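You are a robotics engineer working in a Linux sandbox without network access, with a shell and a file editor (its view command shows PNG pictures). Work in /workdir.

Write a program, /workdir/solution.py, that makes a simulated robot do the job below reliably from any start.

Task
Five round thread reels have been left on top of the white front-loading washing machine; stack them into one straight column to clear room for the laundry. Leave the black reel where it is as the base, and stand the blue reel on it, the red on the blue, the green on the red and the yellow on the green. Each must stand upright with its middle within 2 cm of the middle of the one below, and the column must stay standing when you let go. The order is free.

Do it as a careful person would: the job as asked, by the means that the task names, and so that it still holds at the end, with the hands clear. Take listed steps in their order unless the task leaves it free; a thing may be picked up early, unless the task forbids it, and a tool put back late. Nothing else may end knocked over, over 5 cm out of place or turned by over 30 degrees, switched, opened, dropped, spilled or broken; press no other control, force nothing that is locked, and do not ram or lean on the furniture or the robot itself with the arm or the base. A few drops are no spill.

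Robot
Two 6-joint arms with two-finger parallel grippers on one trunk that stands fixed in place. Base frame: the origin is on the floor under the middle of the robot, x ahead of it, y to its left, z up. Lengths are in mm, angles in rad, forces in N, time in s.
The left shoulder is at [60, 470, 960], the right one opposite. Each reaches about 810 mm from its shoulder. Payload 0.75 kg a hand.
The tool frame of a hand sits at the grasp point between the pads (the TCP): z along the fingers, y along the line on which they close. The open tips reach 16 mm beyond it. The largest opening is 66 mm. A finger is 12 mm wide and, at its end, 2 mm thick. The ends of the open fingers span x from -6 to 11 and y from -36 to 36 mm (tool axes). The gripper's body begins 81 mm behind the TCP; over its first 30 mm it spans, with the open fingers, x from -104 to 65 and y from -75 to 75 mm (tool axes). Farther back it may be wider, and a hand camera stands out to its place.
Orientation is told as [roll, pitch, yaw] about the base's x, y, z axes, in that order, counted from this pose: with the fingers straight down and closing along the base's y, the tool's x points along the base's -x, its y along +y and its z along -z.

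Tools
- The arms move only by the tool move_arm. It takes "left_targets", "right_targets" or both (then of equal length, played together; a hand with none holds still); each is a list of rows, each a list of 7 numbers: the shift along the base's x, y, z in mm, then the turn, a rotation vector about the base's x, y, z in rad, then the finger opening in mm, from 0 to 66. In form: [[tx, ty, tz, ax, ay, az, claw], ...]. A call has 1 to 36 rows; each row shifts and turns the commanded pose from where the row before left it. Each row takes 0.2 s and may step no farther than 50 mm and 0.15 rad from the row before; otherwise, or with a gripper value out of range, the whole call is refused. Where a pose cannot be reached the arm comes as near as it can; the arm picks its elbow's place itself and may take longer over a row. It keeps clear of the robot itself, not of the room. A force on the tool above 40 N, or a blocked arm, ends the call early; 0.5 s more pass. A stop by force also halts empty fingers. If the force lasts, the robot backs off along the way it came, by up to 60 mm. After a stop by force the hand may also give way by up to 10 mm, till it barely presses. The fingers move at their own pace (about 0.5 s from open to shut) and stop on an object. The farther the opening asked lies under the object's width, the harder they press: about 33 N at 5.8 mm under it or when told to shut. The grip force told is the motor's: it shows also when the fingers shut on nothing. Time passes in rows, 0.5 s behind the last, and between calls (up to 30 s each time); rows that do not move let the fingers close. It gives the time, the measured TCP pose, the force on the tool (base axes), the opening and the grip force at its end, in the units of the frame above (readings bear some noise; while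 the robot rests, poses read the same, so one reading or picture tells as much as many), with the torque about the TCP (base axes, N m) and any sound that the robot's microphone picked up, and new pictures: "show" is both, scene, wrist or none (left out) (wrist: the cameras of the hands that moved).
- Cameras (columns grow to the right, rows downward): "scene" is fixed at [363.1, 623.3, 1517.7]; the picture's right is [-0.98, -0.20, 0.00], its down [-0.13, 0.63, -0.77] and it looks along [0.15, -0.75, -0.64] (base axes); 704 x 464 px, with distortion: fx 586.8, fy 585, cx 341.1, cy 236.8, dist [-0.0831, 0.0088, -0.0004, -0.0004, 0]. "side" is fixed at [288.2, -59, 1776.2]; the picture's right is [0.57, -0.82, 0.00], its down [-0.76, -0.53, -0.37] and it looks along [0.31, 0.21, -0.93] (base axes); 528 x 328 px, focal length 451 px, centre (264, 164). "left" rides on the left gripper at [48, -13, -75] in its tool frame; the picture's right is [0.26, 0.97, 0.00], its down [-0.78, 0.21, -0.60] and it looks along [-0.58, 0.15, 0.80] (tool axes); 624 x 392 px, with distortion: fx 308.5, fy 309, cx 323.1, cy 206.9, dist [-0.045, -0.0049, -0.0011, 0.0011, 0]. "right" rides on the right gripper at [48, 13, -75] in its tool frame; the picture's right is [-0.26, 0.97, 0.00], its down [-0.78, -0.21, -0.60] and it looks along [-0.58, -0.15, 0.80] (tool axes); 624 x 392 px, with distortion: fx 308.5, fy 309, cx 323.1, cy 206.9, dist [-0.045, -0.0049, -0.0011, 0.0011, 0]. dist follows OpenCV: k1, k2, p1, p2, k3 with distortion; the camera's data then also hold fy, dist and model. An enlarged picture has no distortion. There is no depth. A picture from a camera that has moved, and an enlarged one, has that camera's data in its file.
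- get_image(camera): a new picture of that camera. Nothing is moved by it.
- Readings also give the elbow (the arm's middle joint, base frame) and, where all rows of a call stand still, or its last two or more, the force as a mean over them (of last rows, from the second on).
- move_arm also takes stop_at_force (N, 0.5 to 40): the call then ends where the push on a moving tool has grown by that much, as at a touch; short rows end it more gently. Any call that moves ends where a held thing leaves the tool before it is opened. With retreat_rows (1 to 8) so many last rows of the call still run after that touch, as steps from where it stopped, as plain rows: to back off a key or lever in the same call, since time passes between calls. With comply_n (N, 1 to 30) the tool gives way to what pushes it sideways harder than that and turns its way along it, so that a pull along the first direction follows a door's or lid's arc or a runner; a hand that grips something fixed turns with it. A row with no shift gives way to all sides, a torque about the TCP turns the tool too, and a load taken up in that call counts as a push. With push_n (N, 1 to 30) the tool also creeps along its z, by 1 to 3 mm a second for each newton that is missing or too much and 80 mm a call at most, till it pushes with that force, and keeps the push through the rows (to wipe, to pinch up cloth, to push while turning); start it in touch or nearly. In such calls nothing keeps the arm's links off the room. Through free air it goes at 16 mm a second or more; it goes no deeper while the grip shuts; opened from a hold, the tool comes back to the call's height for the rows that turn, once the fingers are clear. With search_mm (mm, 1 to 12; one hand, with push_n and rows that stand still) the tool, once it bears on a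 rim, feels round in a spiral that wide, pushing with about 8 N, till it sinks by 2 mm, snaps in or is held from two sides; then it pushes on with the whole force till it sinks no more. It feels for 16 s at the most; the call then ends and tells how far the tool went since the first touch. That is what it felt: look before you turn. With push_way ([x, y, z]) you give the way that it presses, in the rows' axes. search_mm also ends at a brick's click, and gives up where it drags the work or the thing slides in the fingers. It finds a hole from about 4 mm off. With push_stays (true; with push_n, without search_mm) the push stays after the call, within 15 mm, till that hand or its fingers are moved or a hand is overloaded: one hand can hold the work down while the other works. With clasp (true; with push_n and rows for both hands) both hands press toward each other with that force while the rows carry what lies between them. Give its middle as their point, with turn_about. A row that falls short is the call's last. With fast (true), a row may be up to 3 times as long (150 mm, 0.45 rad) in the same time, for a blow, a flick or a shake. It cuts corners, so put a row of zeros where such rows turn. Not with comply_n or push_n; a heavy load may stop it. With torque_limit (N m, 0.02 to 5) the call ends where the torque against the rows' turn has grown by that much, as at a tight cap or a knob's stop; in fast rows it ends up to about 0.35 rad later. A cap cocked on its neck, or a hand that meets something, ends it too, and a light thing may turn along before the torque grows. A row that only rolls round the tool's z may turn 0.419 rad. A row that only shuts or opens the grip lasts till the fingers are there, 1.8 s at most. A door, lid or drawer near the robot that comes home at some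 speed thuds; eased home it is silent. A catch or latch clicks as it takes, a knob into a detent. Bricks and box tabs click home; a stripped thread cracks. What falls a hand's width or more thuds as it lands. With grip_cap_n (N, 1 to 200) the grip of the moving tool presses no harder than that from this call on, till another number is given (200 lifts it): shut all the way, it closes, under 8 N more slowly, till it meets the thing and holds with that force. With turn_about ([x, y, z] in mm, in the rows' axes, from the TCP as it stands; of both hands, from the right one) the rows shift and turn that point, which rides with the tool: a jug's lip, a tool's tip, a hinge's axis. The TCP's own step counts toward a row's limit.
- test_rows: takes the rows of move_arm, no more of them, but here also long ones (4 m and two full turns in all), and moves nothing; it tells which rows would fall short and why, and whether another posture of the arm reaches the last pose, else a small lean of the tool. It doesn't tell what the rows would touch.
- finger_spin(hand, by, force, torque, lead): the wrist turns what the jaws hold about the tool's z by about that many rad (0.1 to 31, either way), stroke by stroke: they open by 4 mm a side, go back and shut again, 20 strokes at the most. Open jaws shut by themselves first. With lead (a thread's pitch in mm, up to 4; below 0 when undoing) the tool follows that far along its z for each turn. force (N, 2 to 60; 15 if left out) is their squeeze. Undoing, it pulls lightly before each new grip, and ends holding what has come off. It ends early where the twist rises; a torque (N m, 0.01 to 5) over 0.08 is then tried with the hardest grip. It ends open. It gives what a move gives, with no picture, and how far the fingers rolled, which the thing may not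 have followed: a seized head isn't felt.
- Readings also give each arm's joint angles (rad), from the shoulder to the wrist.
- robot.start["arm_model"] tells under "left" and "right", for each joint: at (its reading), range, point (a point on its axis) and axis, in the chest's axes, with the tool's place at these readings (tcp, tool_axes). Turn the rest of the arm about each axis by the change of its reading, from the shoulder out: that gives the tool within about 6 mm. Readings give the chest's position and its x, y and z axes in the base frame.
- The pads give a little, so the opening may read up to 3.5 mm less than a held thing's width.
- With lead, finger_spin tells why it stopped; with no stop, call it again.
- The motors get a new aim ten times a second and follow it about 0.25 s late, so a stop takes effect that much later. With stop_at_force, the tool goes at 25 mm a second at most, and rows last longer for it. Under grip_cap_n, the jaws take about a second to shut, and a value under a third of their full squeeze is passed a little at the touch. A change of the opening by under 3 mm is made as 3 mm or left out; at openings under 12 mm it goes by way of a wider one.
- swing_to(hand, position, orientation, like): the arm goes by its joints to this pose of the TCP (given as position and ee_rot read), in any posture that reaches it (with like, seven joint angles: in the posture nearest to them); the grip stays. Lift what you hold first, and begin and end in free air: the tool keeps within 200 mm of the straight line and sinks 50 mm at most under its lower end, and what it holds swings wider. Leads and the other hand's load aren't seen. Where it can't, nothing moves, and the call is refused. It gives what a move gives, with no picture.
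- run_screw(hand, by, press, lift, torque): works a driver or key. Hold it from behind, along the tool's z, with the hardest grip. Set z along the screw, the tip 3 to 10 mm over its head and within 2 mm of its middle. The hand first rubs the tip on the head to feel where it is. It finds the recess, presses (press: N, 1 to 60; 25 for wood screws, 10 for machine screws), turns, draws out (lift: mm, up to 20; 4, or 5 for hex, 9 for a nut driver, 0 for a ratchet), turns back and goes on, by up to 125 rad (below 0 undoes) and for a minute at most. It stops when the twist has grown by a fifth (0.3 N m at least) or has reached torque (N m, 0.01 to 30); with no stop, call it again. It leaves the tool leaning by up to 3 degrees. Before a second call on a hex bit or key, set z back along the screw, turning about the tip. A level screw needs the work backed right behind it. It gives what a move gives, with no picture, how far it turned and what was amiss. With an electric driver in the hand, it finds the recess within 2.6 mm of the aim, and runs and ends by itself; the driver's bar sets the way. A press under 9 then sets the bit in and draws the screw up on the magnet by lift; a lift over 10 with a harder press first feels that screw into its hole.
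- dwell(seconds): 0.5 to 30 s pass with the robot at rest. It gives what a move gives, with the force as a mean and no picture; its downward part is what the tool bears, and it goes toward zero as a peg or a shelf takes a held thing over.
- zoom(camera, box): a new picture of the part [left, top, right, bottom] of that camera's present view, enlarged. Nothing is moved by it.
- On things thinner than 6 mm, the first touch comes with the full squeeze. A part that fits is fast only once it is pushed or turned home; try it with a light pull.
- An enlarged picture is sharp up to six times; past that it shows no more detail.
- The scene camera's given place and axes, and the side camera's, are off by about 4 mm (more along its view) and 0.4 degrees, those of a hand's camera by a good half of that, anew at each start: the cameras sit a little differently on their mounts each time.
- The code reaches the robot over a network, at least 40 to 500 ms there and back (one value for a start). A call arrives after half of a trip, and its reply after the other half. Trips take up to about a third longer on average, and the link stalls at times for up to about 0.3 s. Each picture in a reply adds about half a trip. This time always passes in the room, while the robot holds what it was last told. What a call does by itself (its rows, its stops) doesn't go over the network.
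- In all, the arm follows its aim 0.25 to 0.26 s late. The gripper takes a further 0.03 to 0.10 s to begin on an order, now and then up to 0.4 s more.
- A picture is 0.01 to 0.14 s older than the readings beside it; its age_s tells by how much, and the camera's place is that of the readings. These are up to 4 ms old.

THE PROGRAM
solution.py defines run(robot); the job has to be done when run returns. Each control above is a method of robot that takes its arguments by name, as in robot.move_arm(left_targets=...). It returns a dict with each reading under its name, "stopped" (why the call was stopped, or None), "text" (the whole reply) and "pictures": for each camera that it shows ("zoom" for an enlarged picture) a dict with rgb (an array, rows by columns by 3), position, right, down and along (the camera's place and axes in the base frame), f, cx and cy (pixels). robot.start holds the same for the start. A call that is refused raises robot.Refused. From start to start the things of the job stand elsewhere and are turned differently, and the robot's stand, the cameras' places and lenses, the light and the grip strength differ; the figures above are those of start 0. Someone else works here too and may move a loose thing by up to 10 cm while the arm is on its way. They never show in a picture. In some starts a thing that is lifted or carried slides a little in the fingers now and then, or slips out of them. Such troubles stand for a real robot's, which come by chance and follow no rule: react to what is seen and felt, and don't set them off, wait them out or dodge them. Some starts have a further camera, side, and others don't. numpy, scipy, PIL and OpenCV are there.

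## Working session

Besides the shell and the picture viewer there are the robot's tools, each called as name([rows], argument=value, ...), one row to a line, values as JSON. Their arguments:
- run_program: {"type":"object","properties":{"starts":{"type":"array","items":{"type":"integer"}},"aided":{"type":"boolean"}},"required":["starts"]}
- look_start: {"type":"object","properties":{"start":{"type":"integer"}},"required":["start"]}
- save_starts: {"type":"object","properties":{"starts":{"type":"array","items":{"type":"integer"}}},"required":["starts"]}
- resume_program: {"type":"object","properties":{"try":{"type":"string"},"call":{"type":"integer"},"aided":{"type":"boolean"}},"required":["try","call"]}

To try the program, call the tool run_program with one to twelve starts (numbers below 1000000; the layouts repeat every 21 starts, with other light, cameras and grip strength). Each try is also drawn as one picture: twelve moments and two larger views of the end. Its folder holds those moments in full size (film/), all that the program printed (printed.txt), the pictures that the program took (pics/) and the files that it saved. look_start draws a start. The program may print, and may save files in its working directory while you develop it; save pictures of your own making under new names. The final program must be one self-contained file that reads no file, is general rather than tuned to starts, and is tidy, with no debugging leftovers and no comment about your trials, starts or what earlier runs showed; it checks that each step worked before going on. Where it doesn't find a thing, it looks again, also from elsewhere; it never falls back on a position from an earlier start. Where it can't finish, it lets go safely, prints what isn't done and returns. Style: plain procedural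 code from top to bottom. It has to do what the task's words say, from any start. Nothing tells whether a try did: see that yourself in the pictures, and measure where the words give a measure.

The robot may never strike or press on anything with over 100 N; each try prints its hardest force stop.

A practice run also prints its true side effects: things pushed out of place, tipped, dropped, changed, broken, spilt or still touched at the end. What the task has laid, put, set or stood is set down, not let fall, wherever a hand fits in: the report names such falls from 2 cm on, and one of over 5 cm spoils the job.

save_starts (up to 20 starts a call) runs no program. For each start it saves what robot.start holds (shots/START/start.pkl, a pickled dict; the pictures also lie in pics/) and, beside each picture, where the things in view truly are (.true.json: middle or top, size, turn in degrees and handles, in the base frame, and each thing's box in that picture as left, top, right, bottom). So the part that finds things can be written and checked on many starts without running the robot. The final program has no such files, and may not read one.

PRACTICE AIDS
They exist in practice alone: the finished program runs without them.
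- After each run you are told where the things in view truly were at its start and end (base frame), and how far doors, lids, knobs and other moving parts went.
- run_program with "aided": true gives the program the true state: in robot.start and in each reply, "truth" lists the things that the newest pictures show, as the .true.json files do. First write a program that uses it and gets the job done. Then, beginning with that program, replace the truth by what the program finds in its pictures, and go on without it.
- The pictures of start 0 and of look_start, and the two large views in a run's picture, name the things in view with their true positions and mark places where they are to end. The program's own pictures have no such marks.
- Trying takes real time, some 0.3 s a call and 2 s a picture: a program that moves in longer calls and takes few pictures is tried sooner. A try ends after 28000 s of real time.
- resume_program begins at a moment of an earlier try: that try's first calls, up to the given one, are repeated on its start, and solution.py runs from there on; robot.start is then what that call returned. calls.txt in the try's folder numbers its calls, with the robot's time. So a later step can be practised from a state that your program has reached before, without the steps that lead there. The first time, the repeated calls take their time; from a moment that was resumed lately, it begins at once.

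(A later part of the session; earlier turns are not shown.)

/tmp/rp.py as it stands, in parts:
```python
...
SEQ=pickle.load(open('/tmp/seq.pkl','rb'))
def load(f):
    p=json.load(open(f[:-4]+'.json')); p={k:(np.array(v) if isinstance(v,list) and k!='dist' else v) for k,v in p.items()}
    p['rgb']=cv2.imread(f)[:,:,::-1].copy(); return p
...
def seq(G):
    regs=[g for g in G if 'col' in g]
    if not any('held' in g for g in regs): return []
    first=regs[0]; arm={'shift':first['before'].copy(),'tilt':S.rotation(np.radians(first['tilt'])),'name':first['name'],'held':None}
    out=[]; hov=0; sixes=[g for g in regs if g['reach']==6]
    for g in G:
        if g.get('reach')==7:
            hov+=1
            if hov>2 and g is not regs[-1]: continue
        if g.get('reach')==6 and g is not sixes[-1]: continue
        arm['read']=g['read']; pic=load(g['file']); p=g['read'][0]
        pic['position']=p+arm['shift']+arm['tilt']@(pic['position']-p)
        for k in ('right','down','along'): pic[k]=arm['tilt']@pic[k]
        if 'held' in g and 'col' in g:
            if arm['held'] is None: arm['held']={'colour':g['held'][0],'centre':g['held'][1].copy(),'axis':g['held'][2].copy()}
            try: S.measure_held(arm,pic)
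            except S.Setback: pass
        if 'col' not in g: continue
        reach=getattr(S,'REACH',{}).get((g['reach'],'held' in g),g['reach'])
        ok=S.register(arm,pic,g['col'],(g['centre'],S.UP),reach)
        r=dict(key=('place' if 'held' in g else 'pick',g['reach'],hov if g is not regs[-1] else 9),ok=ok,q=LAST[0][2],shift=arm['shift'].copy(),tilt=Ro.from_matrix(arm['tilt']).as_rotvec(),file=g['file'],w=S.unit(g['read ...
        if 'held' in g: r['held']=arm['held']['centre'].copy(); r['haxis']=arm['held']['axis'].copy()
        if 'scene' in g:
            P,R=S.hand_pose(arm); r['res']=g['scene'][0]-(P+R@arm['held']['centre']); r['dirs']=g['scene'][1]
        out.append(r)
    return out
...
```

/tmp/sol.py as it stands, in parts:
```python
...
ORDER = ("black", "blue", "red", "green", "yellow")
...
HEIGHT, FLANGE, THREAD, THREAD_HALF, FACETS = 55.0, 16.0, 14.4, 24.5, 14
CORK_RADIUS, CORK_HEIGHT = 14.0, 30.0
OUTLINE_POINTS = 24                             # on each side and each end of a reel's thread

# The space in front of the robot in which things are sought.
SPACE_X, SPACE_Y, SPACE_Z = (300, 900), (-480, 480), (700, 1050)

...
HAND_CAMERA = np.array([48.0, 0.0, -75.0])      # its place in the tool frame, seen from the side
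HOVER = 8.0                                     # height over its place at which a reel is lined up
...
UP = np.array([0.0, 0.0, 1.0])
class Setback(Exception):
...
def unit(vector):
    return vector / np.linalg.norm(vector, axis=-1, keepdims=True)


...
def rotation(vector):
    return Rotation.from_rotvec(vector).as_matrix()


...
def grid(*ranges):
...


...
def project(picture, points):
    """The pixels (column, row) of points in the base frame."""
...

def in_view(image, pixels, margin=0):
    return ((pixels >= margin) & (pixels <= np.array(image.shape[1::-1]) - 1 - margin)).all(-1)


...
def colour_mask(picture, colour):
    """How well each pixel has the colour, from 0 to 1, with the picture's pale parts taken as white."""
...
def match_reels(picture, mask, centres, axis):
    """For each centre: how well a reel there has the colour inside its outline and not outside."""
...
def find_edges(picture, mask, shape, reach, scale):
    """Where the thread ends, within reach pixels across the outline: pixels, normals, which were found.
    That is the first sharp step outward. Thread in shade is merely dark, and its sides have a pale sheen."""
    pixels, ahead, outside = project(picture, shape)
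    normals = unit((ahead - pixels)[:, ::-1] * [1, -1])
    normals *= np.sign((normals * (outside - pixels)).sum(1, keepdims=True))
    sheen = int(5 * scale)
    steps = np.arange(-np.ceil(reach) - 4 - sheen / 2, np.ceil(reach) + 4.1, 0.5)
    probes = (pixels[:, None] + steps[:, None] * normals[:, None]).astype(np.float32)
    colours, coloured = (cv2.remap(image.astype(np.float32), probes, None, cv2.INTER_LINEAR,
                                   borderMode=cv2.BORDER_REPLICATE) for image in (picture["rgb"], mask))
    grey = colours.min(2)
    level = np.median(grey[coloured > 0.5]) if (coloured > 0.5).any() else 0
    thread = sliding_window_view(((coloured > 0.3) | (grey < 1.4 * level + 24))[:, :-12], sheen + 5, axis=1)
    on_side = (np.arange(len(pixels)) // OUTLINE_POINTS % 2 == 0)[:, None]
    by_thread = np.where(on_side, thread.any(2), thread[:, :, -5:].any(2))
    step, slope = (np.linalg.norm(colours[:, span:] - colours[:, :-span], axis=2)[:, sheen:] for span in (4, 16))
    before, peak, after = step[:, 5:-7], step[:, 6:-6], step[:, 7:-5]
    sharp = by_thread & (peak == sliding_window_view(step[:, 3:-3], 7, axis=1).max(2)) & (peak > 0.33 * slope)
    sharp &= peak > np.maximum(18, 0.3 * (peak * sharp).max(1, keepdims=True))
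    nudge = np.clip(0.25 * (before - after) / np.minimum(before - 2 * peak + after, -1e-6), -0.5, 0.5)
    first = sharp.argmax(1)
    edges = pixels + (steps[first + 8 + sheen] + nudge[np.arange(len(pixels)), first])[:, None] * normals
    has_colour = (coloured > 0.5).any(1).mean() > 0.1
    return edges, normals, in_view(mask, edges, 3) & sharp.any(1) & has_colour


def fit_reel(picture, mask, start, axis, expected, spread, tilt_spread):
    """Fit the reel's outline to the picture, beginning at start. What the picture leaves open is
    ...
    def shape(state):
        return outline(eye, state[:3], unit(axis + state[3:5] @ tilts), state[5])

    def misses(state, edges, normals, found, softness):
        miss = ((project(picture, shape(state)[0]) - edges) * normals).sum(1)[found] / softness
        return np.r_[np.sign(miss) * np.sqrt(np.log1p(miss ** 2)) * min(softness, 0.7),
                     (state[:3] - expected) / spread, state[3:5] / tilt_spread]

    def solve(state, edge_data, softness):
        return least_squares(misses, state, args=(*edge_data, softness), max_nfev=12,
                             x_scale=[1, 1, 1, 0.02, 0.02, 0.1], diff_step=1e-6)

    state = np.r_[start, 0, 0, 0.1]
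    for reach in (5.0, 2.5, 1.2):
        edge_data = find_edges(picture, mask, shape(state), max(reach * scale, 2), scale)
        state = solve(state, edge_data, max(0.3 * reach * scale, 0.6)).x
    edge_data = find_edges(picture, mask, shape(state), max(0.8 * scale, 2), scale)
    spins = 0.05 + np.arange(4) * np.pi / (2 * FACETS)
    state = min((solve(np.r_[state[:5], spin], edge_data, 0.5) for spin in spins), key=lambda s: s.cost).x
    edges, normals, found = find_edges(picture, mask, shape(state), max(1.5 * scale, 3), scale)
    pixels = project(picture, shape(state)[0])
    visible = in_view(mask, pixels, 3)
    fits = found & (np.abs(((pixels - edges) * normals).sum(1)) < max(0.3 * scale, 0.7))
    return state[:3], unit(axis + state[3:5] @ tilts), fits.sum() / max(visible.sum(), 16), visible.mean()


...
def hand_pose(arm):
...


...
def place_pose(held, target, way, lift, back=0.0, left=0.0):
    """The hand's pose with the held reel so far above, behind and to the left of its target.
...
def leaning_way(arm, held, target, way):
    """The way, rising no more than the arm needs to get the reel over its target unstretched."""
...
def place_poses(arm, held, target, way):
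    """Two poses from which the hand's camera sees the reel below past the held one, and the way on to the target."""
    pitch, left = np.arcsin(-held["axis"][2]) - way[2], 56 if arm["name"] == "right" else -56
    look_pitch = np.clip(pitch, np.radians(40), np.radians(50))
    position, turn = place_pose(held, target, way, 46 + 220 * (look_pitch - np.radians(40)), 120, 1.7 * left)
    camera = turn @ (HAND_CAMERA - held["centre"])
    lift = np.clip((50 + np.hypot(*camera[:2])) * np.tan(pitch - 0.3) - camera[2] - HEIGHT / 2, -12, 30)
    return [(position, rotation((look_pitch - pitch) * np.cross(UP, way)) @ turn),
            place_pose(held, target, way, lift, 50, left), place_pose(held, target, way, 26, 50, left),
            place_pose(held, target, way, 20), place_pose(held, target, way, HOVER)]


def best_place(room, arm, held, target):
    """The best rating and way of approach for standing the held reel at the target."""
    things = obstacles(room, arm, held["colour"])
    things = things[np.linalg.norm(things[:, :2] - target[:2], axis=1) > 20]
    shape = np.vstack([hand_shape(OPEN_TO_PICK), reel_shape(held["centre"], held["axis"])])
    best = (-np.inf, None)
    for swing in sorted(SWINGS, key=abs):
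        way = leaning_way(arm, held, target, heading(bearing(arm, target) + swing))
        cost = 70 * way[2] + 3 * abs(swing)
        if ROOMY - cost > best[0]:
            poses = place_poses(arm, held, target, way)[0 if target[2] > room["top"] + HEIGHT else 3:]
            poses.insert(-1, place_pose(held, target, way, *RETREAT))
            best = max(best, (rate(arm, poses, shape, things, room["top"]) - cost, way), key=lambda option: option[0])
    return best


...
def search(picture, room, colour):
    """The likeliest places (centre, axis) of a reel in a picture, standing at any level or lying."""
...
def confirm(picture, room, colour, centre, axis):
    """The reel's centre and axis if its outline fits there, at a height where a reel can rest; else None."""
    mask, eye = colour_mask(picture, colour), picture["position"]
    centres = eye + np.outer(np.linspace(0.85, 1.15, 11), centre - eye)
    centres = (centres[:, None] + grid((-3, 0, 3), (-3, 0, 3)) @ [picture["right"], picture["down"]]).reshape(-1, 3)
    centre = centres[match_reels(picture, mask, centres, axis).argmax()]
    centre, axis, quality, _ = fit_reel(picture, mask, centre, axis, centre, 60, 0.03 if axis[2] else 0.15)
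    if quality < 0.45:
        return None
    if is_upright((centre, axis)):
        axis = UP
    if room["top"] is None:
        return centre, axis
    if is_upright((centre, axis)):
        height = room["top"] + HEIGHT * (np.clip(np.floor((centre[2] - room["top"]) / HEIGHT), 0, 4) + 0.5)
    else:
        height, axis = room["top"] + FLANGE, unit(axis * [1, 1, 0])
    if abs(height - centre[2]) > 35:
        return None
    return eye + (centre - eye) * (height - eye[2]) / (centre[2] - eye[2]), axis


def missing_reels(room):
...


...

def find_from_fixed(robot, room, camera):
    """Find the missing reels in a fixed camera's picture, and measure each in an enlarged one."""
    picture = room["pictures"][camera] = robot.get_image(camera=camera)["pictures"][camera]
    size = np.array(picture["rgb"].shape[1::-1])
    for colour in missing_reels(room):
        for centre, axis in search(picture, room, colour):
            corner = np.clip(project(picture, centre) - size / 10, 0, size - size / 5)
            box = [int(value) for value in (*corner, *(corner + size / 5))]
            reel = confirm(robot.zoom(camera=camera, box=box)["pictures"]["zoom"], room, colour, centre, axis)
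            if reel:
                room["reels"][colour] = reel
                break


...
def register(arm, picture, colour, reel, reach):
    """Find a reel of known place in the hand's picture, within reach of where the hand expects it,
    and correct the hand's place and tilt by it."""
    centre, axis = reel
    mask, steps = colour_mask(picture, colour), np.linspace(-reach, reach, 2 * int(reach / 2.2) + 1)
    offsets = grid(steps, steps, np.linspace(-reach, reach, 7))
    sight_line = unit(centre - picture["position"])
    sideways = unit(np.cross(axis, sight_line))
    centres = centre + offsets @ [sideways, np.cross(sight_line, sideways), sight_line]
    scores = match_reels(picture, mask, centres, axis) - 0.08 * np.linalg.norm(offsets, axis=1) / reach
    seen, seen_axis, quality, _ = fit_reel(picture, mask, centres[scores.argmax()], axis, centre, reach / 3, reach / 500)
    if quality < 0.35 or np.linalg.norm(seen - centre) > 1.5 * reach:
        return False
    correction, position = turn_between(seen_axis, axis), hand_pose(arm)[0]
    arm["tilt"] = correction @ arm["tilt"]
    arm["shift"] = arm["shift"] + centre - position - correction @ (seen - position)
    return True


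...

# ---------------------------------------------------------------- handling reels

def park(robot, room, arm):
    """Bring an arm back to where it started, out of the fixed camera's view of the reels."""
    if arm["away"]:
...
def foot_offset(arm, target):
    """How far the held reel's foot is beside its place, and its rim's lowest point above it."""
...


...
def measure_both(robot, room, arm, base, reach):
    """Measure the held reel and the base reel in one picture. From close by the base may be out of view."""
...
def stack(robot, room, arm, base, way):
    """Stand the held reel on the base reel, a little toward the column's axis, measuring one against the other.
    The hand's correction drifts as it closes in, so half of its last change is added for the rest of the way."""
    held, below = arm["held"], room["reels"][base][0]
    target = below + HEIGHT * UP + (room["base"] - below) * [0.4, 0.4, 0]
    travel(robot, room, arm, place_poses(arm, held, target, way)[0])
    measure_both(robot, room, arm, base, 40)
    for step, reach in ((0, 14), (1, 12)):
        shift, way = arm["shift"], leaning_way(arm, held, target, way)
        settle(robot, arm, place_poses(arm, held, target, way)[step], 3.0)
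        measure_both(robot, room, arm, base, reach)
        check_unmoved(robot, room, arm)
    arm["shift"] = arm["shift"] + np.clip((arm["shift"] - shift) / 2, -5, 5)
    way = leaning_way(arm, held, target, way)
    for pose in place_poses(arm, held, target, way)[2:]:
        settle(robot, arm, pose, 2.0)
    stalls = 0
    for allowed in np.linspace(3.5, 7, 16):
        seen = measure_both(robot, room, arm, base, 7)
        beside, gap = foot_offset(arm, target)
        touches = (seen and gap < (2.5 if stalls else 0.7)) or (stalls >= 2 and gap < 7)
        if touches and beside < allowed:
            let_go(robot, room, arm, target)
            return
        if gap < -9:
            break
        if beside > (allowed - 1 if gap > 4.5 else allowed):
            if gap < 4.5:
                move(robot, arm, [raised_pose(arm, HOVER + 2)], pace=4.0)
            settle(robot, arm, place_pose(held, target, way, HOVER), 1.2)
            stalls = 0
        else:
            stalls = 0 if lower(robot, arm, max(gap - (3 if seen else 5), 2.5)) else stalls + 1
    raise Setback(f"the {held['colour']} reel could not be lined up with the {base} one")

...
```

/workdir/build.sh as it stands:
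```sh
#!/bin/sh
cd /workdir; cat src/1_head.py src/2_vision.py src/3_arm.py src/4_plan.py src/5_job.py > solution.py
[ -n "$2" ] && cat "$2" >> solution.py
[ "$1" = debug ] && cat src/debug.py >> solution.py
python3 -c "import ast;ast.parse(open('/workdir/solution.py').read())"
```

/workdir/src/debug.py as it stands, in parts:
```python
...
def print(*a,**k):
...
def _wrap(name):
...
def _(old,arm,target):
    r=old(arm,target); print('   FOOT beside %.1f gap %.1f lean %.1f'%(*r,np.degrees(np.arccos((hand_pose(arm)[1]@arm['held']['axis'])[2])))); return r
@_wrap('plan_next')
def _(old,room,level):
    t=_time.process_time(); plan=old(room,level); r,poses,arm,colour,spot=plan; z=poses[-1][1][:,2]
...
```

```bash
cd /workdir && python3 - <<'EOF'
s=open('/tmp/sol.py').read()
def sub(a,b):
    global s; assert s.count(a)==1,(a,s.count(a)); s=s.replace(a,b)
sub('''        miss = ((project(picture, shape(state)[0]) - edges) * normals).sum(1)[found] / softness
''','''        miss = (((project(picture, shape(state)[0]) - edges) * normals).sum(1) + state[6 + KIND])[found] / softness
''')
sub("state[3:5] / tilt_spread]","state[3:5] / tilt_spread,\n                     (state[6:] - MEAN_PX - MEAN_MM * scale) / np.hypot(SD_PX, SD_MM * scale)]")
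sub("x_scale=[1, 1, 1, 0.02, 0.02, 0.1]","x_scale=[1, 1, 1, 0.02, 0.02, 0.1, 0.3, 0.3]")
sub("state = np.r_[start, 0, 0, 0.1]","state = np.r_[start, 0, 0, 0.1, MEAN_PX + MEAN_MM * scale + 0.01]")
sub("np.r_[state[:5], spin]","np.r_[state[:5], spin, state[6:]]")
sub("(np.abs(((pixels - edges) * normals).sum(1)) <","(np.abs(((pixels - edges) * normals).sum(1) + state[6 + KIND]) <")
sub("    return state[:3], unit(axis + state[3:5] @ tilts), fits","    SW.append((scale, *state[6:], fits.sum() / max(visible.sum(), 16), visible.mean()))\n    return state[:3], unit(axis + state[3:5] @ tilts), fits")
sub("reach / 3, reach / 500)","reach / PD, reach / TD)")
sub('''for image in (picture["rgb"], mask))''','''for image in (picture["rgb"], mask))
    lin = colours if GAMMA == 1 else 255 * (colours / 255) ** GAMMA''')
s+='''
KIND=np.arange(4*OUTLINE_POINTS)//OUTLINE_POINTS%2
MEAN_PX=np.array([0.,0]); MEAN_MM=np.array([0.,0]); SD_PX=np.array([1e-3,1e-3]); SD_MM=np.array([0.,0]); SW=[]; PD=3; TD=500; GAMMA=1
'''
open('/tmp/v1.py','w').write(s)
EOF
cat > /tmp/sw.py <<'EOF'
exec(open('/tmp/rp.py').read().split('def seq')[0])
S.SD_PX=np.array([2.,1e-3])
def one(G):
    six=[g for g in G if g.get('reach')==6]; hov=[g for g in G if g.get('reach')==7 and g['ok']]; out=[]
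    if not six or not hov: return out
    for g in G:
        if g.get('reach') in (14,12,8):
            ref=(hov if 'held' in g else six)[-1]; T=S.rotation(np.radians(ref['tilt'])); p=g['read'][0]; pic=load(g['file'])
            pic['position']=p+ref['shift']+T@(pic['position']-p)
            for k in ('right','down','along'): pic[k]=T@pic[k]
            c=g['centre']; mask=S.colour_mask(pic,g['col']); st=np.arange(-20,21,2.); sl=S.unit(c-pic['position']); sw=S.unit(np.cross(S.UP,sl)); cs=c+S.grid(st,st,[-8,0,8])@[sw,np.cross(sl,sw),sl]
            c0=cs[S.match_reels(pic,mask,cs,S.UP).argmax()]; c1,a1,q,v=S.fit_reel(pic,mask,c0,S.UP,c0,30,0.002)
            if q>0.7 and v>0.95: out.append(('held' in g,g['reach'],S.ORDER.index(g['col']),*S.SW[-1][:2],np.linalg.norm(c1-pic['position'])/np.linalg.norm(c-pic['position'])*100-100,int(g['file'].split('start')[1].split('/')[0])))
    return out
with Pool(2) as P: A=np.array(sum(P.map(one,SEQ,1),[]),float)
np.set_printoptions(precision=2)
for h,r in ((0,14),(0,12),(0,8),(1,14),(1,12)):
    m=(A[:,0]==h)&(A[:,1]==r); print(h,r,m.sum(),'scale, side swell px, depth%',A[m,3:6].mean(0),A[m,3:6].std(0),'by colour swell',[round(A[m&(A[:,2]==c),4].mean(),2) for c in range(5) if (m&(A[:,2]==c)).any()],'depth',[round(A[m&(A[:,2]==c),5].mean(),1) for c in range(5) if (m&(A[:,2]==c)).any()])
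for s in np.unique(A[:,6]): print(s,A[(A[:,6]==s)&(A[:,1]==14),4:6].mean(0),end='; ')
EOF
time python3 /tmp/sw.py /tmp/v1.py 2>&1 | sed 's/np.float64//g'
```

```text
0 14 48 scale, side swell px, depth% [ 1.48 -0.19  0.39] [0.03 0.13 1.29] by colour swell [(-0.18), (-0.2), (-0.2), (-0.19)] depth [(0.2), (0.2), (0.3), (0.9)]
0 12 48 scale, side swell px, depth% [ 2.18 -0.02  0.58] [0.09 0.1  0.61] by colour swell [(-0.07), (-0.01), (-0.04), (0.03)] depth [(0.2), (0.8), (0.6), (0.8)]
0 8 48 scale, side swell px, depth% [ 2.77 -0.02  0.34] [0.08 0.19 0.47] by colour swell [(-0.01), (-0.06), (0.03), (-0.0)] depth [(0.2), (0.4), (0.3), (0.6)]
1 14 48 scale, side swell px, depth% [ 1.31 -0.22  1.47] [0.03 0.17 1.31] by colour swell [(-0.16), (-0.17), (-0.28), (-0.33)] depth [(1.7), (1.2), (1.4), (1.6)]
1 12 36 scale, side swell px, depth% [2.01 0.02 1.13] [0.11 0.13 1.13] by colour swell [(0.03), (0.03), (0.04), (-0.15)] depth [(1.4), (1.2), (0.8), (0.4)]
1.0 [-0.31  1.39]; 2.0 [-0.19  0.41]; 4.0 [-0.16  1.3 ]; 5.0 [-0.12  0.57]; 6.0 [-0.17  2.41]; 7.0 [-0.2  -0.14]; 9.0 [-0.32  0.24]; 10.0 [-0.14  1.13]; 11.0 [-0.13  0.5 ]; 14.0 [-0.19  1.14]; 20.0 [-0.27  1.87]; 
real	0m29.738s
user	0m56.430s
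sys	0m0.552s
```

```bash
cd /workdir && (python3 /tmp/rp.py /tmp/v1.py "SD_PX=np.array([0.4,1e-3])" "MEAN_PX=np.array([-0.1,0])" | grep -v "'pick', \(45\|8\)"; python3 /tmp/rp.py /tmp/v1.py "SD_PX=np.array([0.4,0.3])" "MEAN_PX=np.array([-0.3,-0.2])" "TD=1500" "PD=4" | grep -v "'pick', \(45\|8\)" ) | cut -c1-220
```

```text
('pick', 14, 0) n 57 fail 0 q 0.88 mean [-2.5  0.5  0.5 -0.5  0.1] rms [3.5 5.  1.8 0.7 0.6] max [10.4 11.4  7.4  1.6  2.2] 
('pick', 12, 0) n 57 fail 0 q 0.90 mean [-1.4  0.4  0.  -0.3  0. ] rms [1.8 2.  0.7 0.5 0.2] max [4.1 4.5 2.  1.2 0.7] 
('pick', 6, 0) n 57 fail 0 q 0.86 mean [2.1 0.3 0.2 0.7 0.3] rms [4.4 4.1 5.  1.3 0.7] max [20.9 12.5 19.1  3.4  3.2] 
('place', 40, 0) n 63 fail 0 q 0.89 mean [-6.6  0.7 -2.1 -0.3 -0. ] rms [7.7 4.2 3.6 0.6 0.7] max [14.5  8.3 12.9  1.6  1.7] 
('place', 14, 0) n 61 fail 0 q 0.88 mean [-6.9  0.6 -1.6 -0.3  0. ] rms [7.7 3.9 2.6 0.5 0.7] max [14.5  7.9  7.2  1.1  1.7] scene rms [7.8 5.4] max [14. 13.]
('place', 12, 0) n 60 fail 1 q 0.84 mean [-3.2  0.6 -0.3 -0.2  0. ] rms [4.1 2.5 1.2 0.2 0.5] max [9.2 7.  4.  0.7 1.3] scene rms [6.2 3.5] max [16.  8.]
('place', 7, 1) n 49 fail 2 q 0.78 mean [-0.8  0.1  0.5 -0.1 -0. ] rms [1.8 1.1 1.1 0.2 0.3] max [5.9 6.4 4.  0.6 0.9] 
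('place', 7, 2) n 41 fail 0 q 0.83 mean [-0.1  0.1  0.3 -0.  -0. ] rms [0.9 0.6 0.7 0.1 0.2] max [3.  2.5 2.9 0.2 0.5] 
held scatter median [0.  0.1 0.1 0.1 0.1 0.2] mean [ 1.3 -0.  -0.6]
('pick', 14, 0) n 57 fail 0 q 0.88 mean [-1.3  0.4 -0.4 -0.1  0. ] rms [3.  5.  1.7 0.1 0.4] max [10.1 11.5  6.1  0.4  0.9] 
('pick', 12, 0) n 57 fail 0 q 0.90 mean [-1.   0.4 -0.3 -0.1  0. ] rms [1.6 2.  0.8 0.1 0.2] max [3.9 4.2 2.7 0.2 0.5] 
('pick', 6, 0) n 57 fail 0 q 0.85 mean [1.7 0.3 0.6 0.1 0.2] rms [4.  4.2 4.9 0.6 0.5] max [16.5 13.2 19.2  2.3  1.7] 
('place', 40, 0) n 63 fail 0 q 0.88 mean [-3.8  0.5 -1.7 -0.  -0. ] rms [5.7 4.6 3.3 0.2 0.3] max [11.1  8.8  8.6  0.4  0.7] 
('place', 14, 0) n 61 fail 0 q 0.87 mean [-4.   0.5 -1.4 -0.   0. ] rms [5.7 4.3 2.8 0.1 0.3] max [11.3  8.5  8.3  0.3  0.7] scene rms [5.  4.5] max [11.1 10.3]
('place', 12, 0) n 60 fail 0 q 0.82 mean [-2.1  0.6 -0.3 -0.   0. ] rms [3.3 2.2 1.1 0.  0.2] max [7.7 5.4 3.3 0.1 0.5] scene rms [4.7 3. ] max [9.7 7.5]
('place', 7, 1) n 49 fail 0 q 0.77 mean [-0.6  0.1  0.6  0.   0. ] rms [1.6 0.7 0.9 0.  0.2] max [5.6 2.6 2.7 0.1 0.4] 
('place', 7, 2) n 41 fail 0 q 0.82 mean [-0.1  0.1  0.3  0.   0. ] rms [0.9 0.6 0.6 0.  0.1] max [3.  2.2 2.5 0.  0.2] 
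held scatter median [0.  0.1 0.1 0.2 0.1 0.2] mean [ 1.4 -0.  -0.8]
```

```bash
cd /workdir && (python3 /tmp/rp.py /tmp/v1.py "SD_PX=np.array([0.4,0.3])" "MEAN_PX=np.array([-0.3,-0.2])" "REACH={(40,True):28}" | grep -v "'pick', \(45\|8\)"; python3 /tmp/rp.py /tmp/v1.py "SD_PX=np.array([0.4,0.2])" "MEAN_PX=np.array([-0.5,-0.3])" "REACH={(40,True):28}" "TD=800" | grep -v "'pick', \(45\|8\)" ) | cut -c1-220
```

```text
('pick', 14, 0) n 57 fail 0 q 0.88 mean [-0.5  0.4 -0.2 -0.4  0.1] rms [2.5 5.  1.7 0.6 0.6] max [ 8.6 11.5  6.5  1.7  2.4] 
('pick', 12, 0) n 57 fail 0 q 0.90 mean [-0.5  0.4 -0.1 -0.2  0.1] rms [1.3 2.  0.6 0.5 0.2] max [3.1 4.4 1.9 1.2 0.7] 
('pick', 6, 0) n 57 fail 0 q 0.86 mean [1.6 0.2 0.7 0.5 0.3] rms [4.2 4.1 5.  1.1 0.7] max [19.5 12.7 19.4  3.2  2.6] 
('place', 40, 0) n 63 fail 1 q 0.88 mean [-4.   0.6 -1.6 -0.2 -0. ] rms [5.5 4.6 3.  0.6 0.6] max [10.6  9.2  8.7  1.3  1.5] 
('place', 14, 0) n 61 fail 1 q 0.86 mean [-4.4  0.6 -1.4 -0.3  0. ] rms [5.7 4.2 2.4 0.5 0.6] max [11.1  8.4  7.6  1.1  1.4] scene rms [5.2 4.4] max [10.7 10.8]
('place', 12, 0) n 60 fail 1 q 0.83 mean [-2.1  0.6 -0.2 -0.2  0. ] rms [3.2 2.3 1.  0.2 0.4] max [7.7 6.2 3.5 0.6 1.1] scene rms [4.4 2.7] max [10.6  5.8]
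('place', 7, 1) n 49 fail 1 q 0.79 mean [-0.4  0.1  0.4 -0.1 -0. ] rms [1.5 0.7 0.8 0.1 0.2] max [5.5 3.  2.9 0.6 0.7] 
('place', 7, 2) n 41 fail 0 q 0.83 mean [ 0.   0.1  0.2 -0.  -0. ] rms [0.9 0.6 0.6 0.1 0.2] max [2.9 2.4 2.7 0.2 0.3] 
held scatter median [0.  0.  0.1 0.1 0.1 0.2] mean [ 1.4 -0.  -0.8]
('pick', 14, 0) n 57 fail 0 q 0.88 mean [ 1.   0.4 -0.7 -0.2  0.1] rms [2.7 5.  1.8 0.4 0.6] max [ 8.2 11.5  5.8  1.   1.9] 
('pick', 12, 0) n 57 fail 0 q 0.90 mean [-0.   0.4 -0.1 -0.1  0.1] rms [1.3 2.  0.7 0.2 0.2] max [2.9 4.1 2.  0.5 0.5] 
('pick', 6, 0) n 57 fail 0 q 0.86 mean [1.2 0.2 1.  0.4 0.3] rms [3.9 4.  5.  0.9 0.6] max [17.1 12.6 19.6  2.9  2. ] 
('place', 40, 0) n 63 fail 1 q 0.88 mean [-2.5  0.4 -1.2 -0.1  0. ] rms [4.8 5.  2.8 0.4 0.5] max [9.5 9.8 7.7 0.9 1.3] 
('place', 14, 0) n 61 fail 1 q 0.85 mean [-2.8  0.4 -1.1 -0.1  0.1] rms [4.7 4.7 2.3 0.3 0.5] max [9.9 9.4 7.4 0.6 1.3] scene rms [3.9 3.9] max [8.4 9.1]
('place', 12, 0) n 60 fail 1 q 0.82 mean [-1.4  0.6 -0.1 -0.1  0.1] rms [2.8 2.4 1.  0.1 0.4] max [7.  5.3 2.9 0.2 1. ] scene rms [3.6 2.3] max [9.1 5.2]
('place', 7, 1) n 49 fail 0 q 0.78 mean [-0.1  0.1  0.3 -0.   0. ] rms [1.3 0.6 0.7 0.1 0.2] max [4.7 2.6 2.5 0.2 0.5] 
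('place', 7, 2) n 41 fail 0 q 0.83 mean [ 0.1  0.   0.2 -0.   0. ] rms [0.8 0.5 0.5 0.  0.1] max [2.8 2.  2.1 0.1 0.3] 
held scatter median [0.  0.  0.1 0.2 0.1 0.2] mean [ 1.4 -0.  -0.9]
```

```bash
cd /workdir && cp -r src exp/src_run012 && python3 - <<'EOF'
def sub(f,a,b):
    s=open(f).read(); assert s.count(a)==1,(f,a,s.count(a)); open(f,'w').write(s.replace(a,b))
H,V,P,J='src/1_head.py','src/2_vision.py','src/4_plan.py','src/5_job.py'
sub(H,'''OUTLINE_POINTS = 24                             # on each side and each end of a reel's thread
''','''OUTLINE_POINTS = 24                             # on each side and each end of a reel's thread
ON_END = np.arange(4 * OUTLINE_POINTS) // OUTLINE_POINTS % 2
BLUR_LOSS = np.array([0.4, 0.25])               # pixels that blur takes off the thread's sides and ends, give or take as much
''')
sub(V,'''    on_side = (np.arange(len(pixels)) // OUTLINE_POINTS % 2 == 0)[:, None]
    by_thread = np.where(on_side, thread.any(2), thread[:, :, -5:].any(2))
''','''    by_thread = np.where(ON_END[:, None], thread[:, :, -5:].any(2), thread.any(2))
''')
sub(V,'''    def misses(state, edges, normals, found, softness):
        miss = ((project(picture, shape(state)[0]) - edges) * normals).sum(1)[found] / softness
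        return np.r_[np.sign(miss) * np.sqrt(np.log1p(miss ** 2)) * min(softness, 0.7),
                     (state[:3] - expected) / spread, state[3:5] / tilt_spread]
''','''    def distances(state, edges, normals):
        return ((project(picture, shape(state)[0]) - edges) * normals).sum(1) - state[6 + ON_END]

    def misses(state, edges, normals, found, softness):
        miss = distances(state, edges, normals)[found] / softness
        return np.r_[np.sign(miss) * np.sqrt(np.log1p(miss ** 2)) * min(softness, 0.7),
                     (state[:3] - expected) / spread, state[3:5] / tilt_spread, state[6:] / BLUR_LOSS - 1]
''')
sub(V,"x_scale=[1, 1, 1, 0.02, 0.02, 0.1]","x_scale=[1, 1, 1, 0.02, 0.02, 0.1, 0.3, 0.3]")
sub(V,"    state = np.r_[start, 0, 0, 0.1]\n","    state = np.r_[start, 0, 0, 0.1, BLUR_LOSS]      # centre, two tilts, spin of the facets, loss by blur\n")
sub(V,"    state = min((solve(np.r_[state[:5], spin], edge_data, 0.5) for spin in spins), key=lambda s: s.cost).x\n",
"    state = min((solve(np.r_[state[:5], spin, state[6:]], edge_data, 0.5) for spin in spins), key=lambda s: s.cost).x\n")
sub(V,'''    pixels = project(picture, shape(state)[0])
    visible = in_view(mask, pixels, 3)
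    fits = found & (np.abs(((pixels - edges) * normals).sum(1)) < max(0.3 * scale, 0.7))
''','''    visible = in_view(mask, project(picture, shape(state)[0]), 3)
    fits = found & (np.abs(distances(state, edges, normals)) < max(0.3 * scale, 0.7))
''')
sub(V,'''def in_view(image, pixels, margin=0):''','''def at_height(picture, point, height):
    """The point at this height that the camera sees in the same direction."""
    eye = picture["position"]
    return eye + (point - eye) * (height - eye[2]) / (point[2] - eye[2])


def in_view(image, pixels, margin=0):''')
sub(J,"    return eye + (centre - eye) * (height - eye[2]) / (centre[2] - eye[2]), axis\n","    return at_height(picture, centre, height), axis\n")
sub(J,"reach / 3, reach / 500)","reach / 3, reach / 650)")
sub(J,'''def find_from_fixed(robot, room, camera):''','''def close_up(robot, room, camera, point):
    """An enlarged picture of what a fixed camera sees round the point."""
    picture = room["pictures"][camera]
    size = np.array(picture["rgb"].shape[1::-1])
    corner = np.clip(project(picture, point) - size / 10, 0, size - size / 5)
    return robot.zoom(camera=camera, box=[int(value) for value in (*corner, *(corner + size / 5))])["pictures"]["zoom"]


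def find_from_fixed(robot, room, camera):''')
sub(J,'''    size = np.array(picture["rgb"].shape[1::-1])
    for colour in missing_reels(room):
        for centre, axis in search(picture, room, colour):
            corner = np.clip(project(picture, centre) - size / 10, 0, size - size / 5)
            box = [int(value) for value in (*corner, *(corner + size / 5))]
            reel = confirm(robot.zoom(camera=camera, box=box)["pictures"]["zoom"], room, colour, centre, axis)
''','''    for colour in missing_reels(room):
        for centre, axis in search(picture, room, colour):
            reel = confirm(close_up(robot, room, camera, centre), room, colour, centre, axis)
''')
sub(J,'''

# ---------------------------------------------------------------- handling reels
''','''

def register_by_scene(robot, room, arm):
    """Correct the hand's place, but not its height, by where the scene camera sees the held reel.
    The black fingers may hide a part of it."""
    held, (position, turn) = arm["held"], hand_pose(arm)
    centre, axis = position + turn @ held["centre"], turn @ held["axis"]
    picture = close_up(robot, room, "scene", centre)
    mask, steps = colour_mask(picture, held["colour"]), np.arange(-20, 21)
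    centres = centre + grid(steps, steps) @ [picture["right"], picture["down"]]
    scores = match_reels(picture, np.maximum(mask, colour_mask(picture, "black") / 2), centres, axis)
    start = centres[(scores - 0.002 * np.linalg.norm(centres - centre, axis=1)).argmax()]
    seen, _, quality, _ = fit_reel(picture, mask, start, axis, start, 2, 0.02)
    if quality > 0.4:
        arm["shift"] = arm["shift"] + at_height(picture, seen, centre[2]) - centre


# ---------------------------------------------------------------- handling reels
''')
sub(J,'''    """Stand the held reel on the base reel, a little toward the column's axis, measuring one against the other.
    The hand's correction drifts as it closes in, so half of its last change is added for the rest of the way."""''',
'''    """Stand the held reel on the base reel, a little toward the column's axis, measuring one against the other.
    Where the hand's camera loses sight of the base, the scene camera takes over, and the touch tells the height."""''')
sub(J,'''    for step, reach in ((0, 14), (1, 12)):
        shift, way = arm["shift"], leaning_way(arm, held, target, way)
''','''    for step, reach in ((1, 18), (2, 10)):
        way = leaning_way(arm, held, target, way)
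''')
sub(J,'''    arm["shift"] = arm["shift"] + np.clip((arm["shift"] - shift) / 2, -5, 5)
    way = leaning_way(arm, held, target, way)
    for pose in place_poses(arm, held, target, way)[2:]:
''','''    way = leaning_way(arm, held, target, way)
    for pose in place_poses(arm, held, target, way)[3:]:
''')
sub(J,'''        seen = measure_both(robot, room, arm, base, 7)
        beside, gap = foot_offset(arm, target)
        touches = (seen and gap < (2.5 if stalls else 0.7)) or (stalls >= 2 and gap < 7)
        if touches and beside < allowed:
''','''        seen = measure_both(robot, room, arm, base, 7)
        gap = foot_offset(arm, target)[1]
        touches = (seen and gap < (2.5 if stalls else 0.7)) or (stalls >= 2 and gap < 8)
        if not seen:
            arm["shift"] = arm["shift"] - touches * gap * UP
            register_by_scene(robot, room, arm)
        beside, gap = foot_offset(arm, target)
        if touches and beside < allowed:
''')
sub(P,'''    """Two poses from which the hand's camera sees the reel below past the held one, and the way on to the target."""
    pitch, left = np.arcsin(-held["axis"][2]) - way[2], 56 if arm["name"] == "right" else -56
    look_pitch = np.clip(pitch, np.radians(40), np.radians(50))
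    position, turn = place_pose(held, target, way, 46 + 220 * (look_pitch - np.radians(40)), 120, 1.7 * left)
    camera = turn @ (HAND_CAMERA - held["centre"])
    lift = np.clip((50 + np.hypot(*camera[:2])) * np.tan(pitch - 0.3) - camera[2] - HEIGHT / 2, -12, 30)
    return [(position, rotation((look_pitch - pitch) * np.cross(UP, way)) @ turn),
            place_pose(held, target, way, lift, 50, left), place_pose(held, target, way, 26, 50, left),
            place_pose(held, target, way, 20), place_pose(held, target, way, HOVER)]
''','''    """Three poses from which the hand's camera sees the reel below past the held one, and the way on to the target."""
    pitch, side = np.arcsin(-held["axis"][2]) - way[2], 1 if arm["name"] == "right" else -1
    look_pitch = np.clip(pitch, np.radians(40), np.radians(50))
    position, turn = place_pose(held, target, way, 46 + 220 * (look_pitch - np.radians(40)), 120, 95 * side)
    poses = [(position, rotation((look_pitch - pitch) * np.cross(UP, way)) @ turn)]
    camera = turn @ (HAND_CAMERA - held["centre"])
    for back, beside in ((50, 62), (22, 50)):
        lift = (back + np.hypot(*camera[:2])) * np.tan(pitch - 0.3) - camera[2] - HEIGHT / 2
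        poses.append(place_pose(held, target, way, np.clip(lift, -18, 30), back, beside * side))
    return poses + [place_pose(held, target, way, *step) for step in ((26, 22, 50 * side), (20,), (HOVER,))]
''')
sub(P,'''[0 if target[2] > room["top"] + HEIGHT else 3:]''','''[0 if target[2] > room["top"] + HEIGHT else -2:]''')
sub('src/debug.py','''@_wrap('plan_next')''','''@_wrap('register_by_scene')
def _(old,robot,room,arm):
    s=arm['shift']; p,R=hand_pose(arm); h=arm['held']; old(robot,room,arm); print('   SCENE',h['colour'],_LABEL[0],'dshift',arm['shift']-s,'at',list(map(float,np.r_[p+R@h['centre'],R@h['axis']].round(3))))
@_wrap('measure_both')
def _(old,robot,room,arm,base,reach):
    r=old(robot,room,arm,base,reach)
    if r and reach==7 and _CHECK[0]<2:
        _CHECK[0]+=1; s=arm['shift']; print('   (check only)'); register_by_scene(robot,room,arm); arm['shift']=s
    if reach>7: _CHECK[0]=0
    return r
_CHECK=[0]
@_wrap('plan_next')''')
sub('src/debug.py',"""r=old(arm,target); print(""","""r=old(arm,target); _FOOT[0]^=1
    if not _FOOT[0]: print(""")
sub('src/debug.py',"""@arm['held']['axis'])[2])))); return r""","""@arm['held']['axis'])[2]))))
    return r
_FOOT=[0]""")
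EOF
./build.sh && cp solution.py /tmp/sol.py && python3 /tmp/rp.py /tmp/sol.py "REACH={(12,True):18}" | cut -c1-220 && python3 /tmp/p.py plain 1 7 20
```

```text
('pick', 45, 0) n 57 fail 0 q 0.87 mean [ 0.3  0.4 -0.3 -0.3  0.1] rms [2.5 5.  1.6 0.6 0.6] max [ 7.7 10.7  6.6  1.9  2.7] 
('pick', 14, 0) n 57 fail 0 q 0.88 mean [ 0.3  0.4 -0.5 -0.3  0.1] rms [2.5 5.  1.7 0.5 0.6] max [ 7.9 11.5  6.2  1.3  2. ] 
('pick', 12, 0) n 57 fail 0 q 0.90 mean [-0.2  0.4 -0.1 -0.1  0.1] rms [1.3 2.  0.7 0.3 0.2] max [3.  4.3 1.9 0.8 0.6] 
('pick', 8, 0) n 57 fail 0 q 0.89 mean [-0.1  0.2  0.  -0.   0. ] rms [0.6 0.9 0.3 0.2 0.1] max [1.5 2.  0.9 0.4 0.3] 
('pick', 6, 0) n 57 fail 0 q 0.86 mean [1.5 0.2 0.8 0.5 0.3] rms [4.2 4.  5.1 1.2 0.7] max [19.6 12.5 19.5  3.3  2.7] 
('place', 40, 0) n 63 fail 0 q 0.88 mean [-3.9  0.6 -1.8 -0.3 -0. ] rms [5.6 4.6 3.2 0.6 0.6] max [11.1  9.4  9.7  1.4  1.6] 
('place', 14, 0) n 61 fail 0 q 0.87 mean [-4.2  0.5 -1.5 -0.3  0. ] rms [5.6 4.3 2.5 0.5 0.6] max [11.3  8.9  7.   1.   1.5] scene rms [5.1 4.2] max [11.  10.6]
('place', 12, 0) n 60 fail 0 q 0.83 mean [-1.8  0.6 -0.2 -0.1  0.1] rms [3.1 2.4 1.  0.1 0.4] max [7.3 5.9 3.5 0.4 1.1] scene rms [4.3 2.4] max [12.3  5.7]
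('place', 7, 1) n 49 fail 1 q 0.78 mean [-0.3  0.1  0.3 -0.   0. ] rms [1.5 0.7 0.8 0.1 0.2] max [5.4 3.  2.6 0.4 0.7] 
('place', 7, 2) n 41 fail 0 q 0.83 mean [ 0.1  0.1  0.2 -0.   0. ] rms [0.8 0.5 0.6 0.  0.1] max [2.8 2.1 2.  0.1 0.4] 
held scatter median [0.  0.  0.1 0.1 0.1 0.2] mean [ 1.4 -0.  -0.8]
1  b:l p45 s-30 r22 | r:l p40 s10 r18 | g:l p35 s-30 r20 | y:r p40 s-0 r9 ->[570. -45.] y:l p30 s20 r17 | 7s
7  b:l p40 s-30 r18 | r:r p35 s-50 r18 | g:l p30 s-30 r15 | y:r p30 s30 r10 | 6s
20  b:l p45 s-30 r11 ->[570.  45.] b:r p35 s-20 r18 | r:r p50 s10 r9 ->[570.   0.] r:r p30 s-30 r16 | g:l p45 s0 r6 ->[570.  45.] g:r p30 s-20 r13 | y:r p25 s20 r3 | 25s
```

```bash
cd /workdir && ./build.sh debug && grep -n -A9 "_wrap('foot_offset')" src/debug.py
```

```text
50:@_wrap('foot_offset')
51-def _(old,arm,target):
52-    r=old(arm,target); _FOOT[0]^=1
53-    if not _FOOT[0]: print('   FOOT beside %.1f gap %.1f lean %.1f'%(*r,np.degrees(np.arccos((hand_pose(arm)[1]@arm['held']['axis'])[2]))))
54-    return r
55-_FOOT=[0]
56-@_wrap('register_by_scene')
57-def _(old,robot,room,arm):
58-    s=arm['shift']; p,R=hand_pose(arm); h=arm['held']; old(robot,room,arm); print('   SCENE',h['colour'],_LABEL[0],'dshift',arm['shift']-s,'at',list(map(float,np.r_[p+R@h['centre'],R@h['axis']].round(3))))
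59-@_wrap('measure_both')
```

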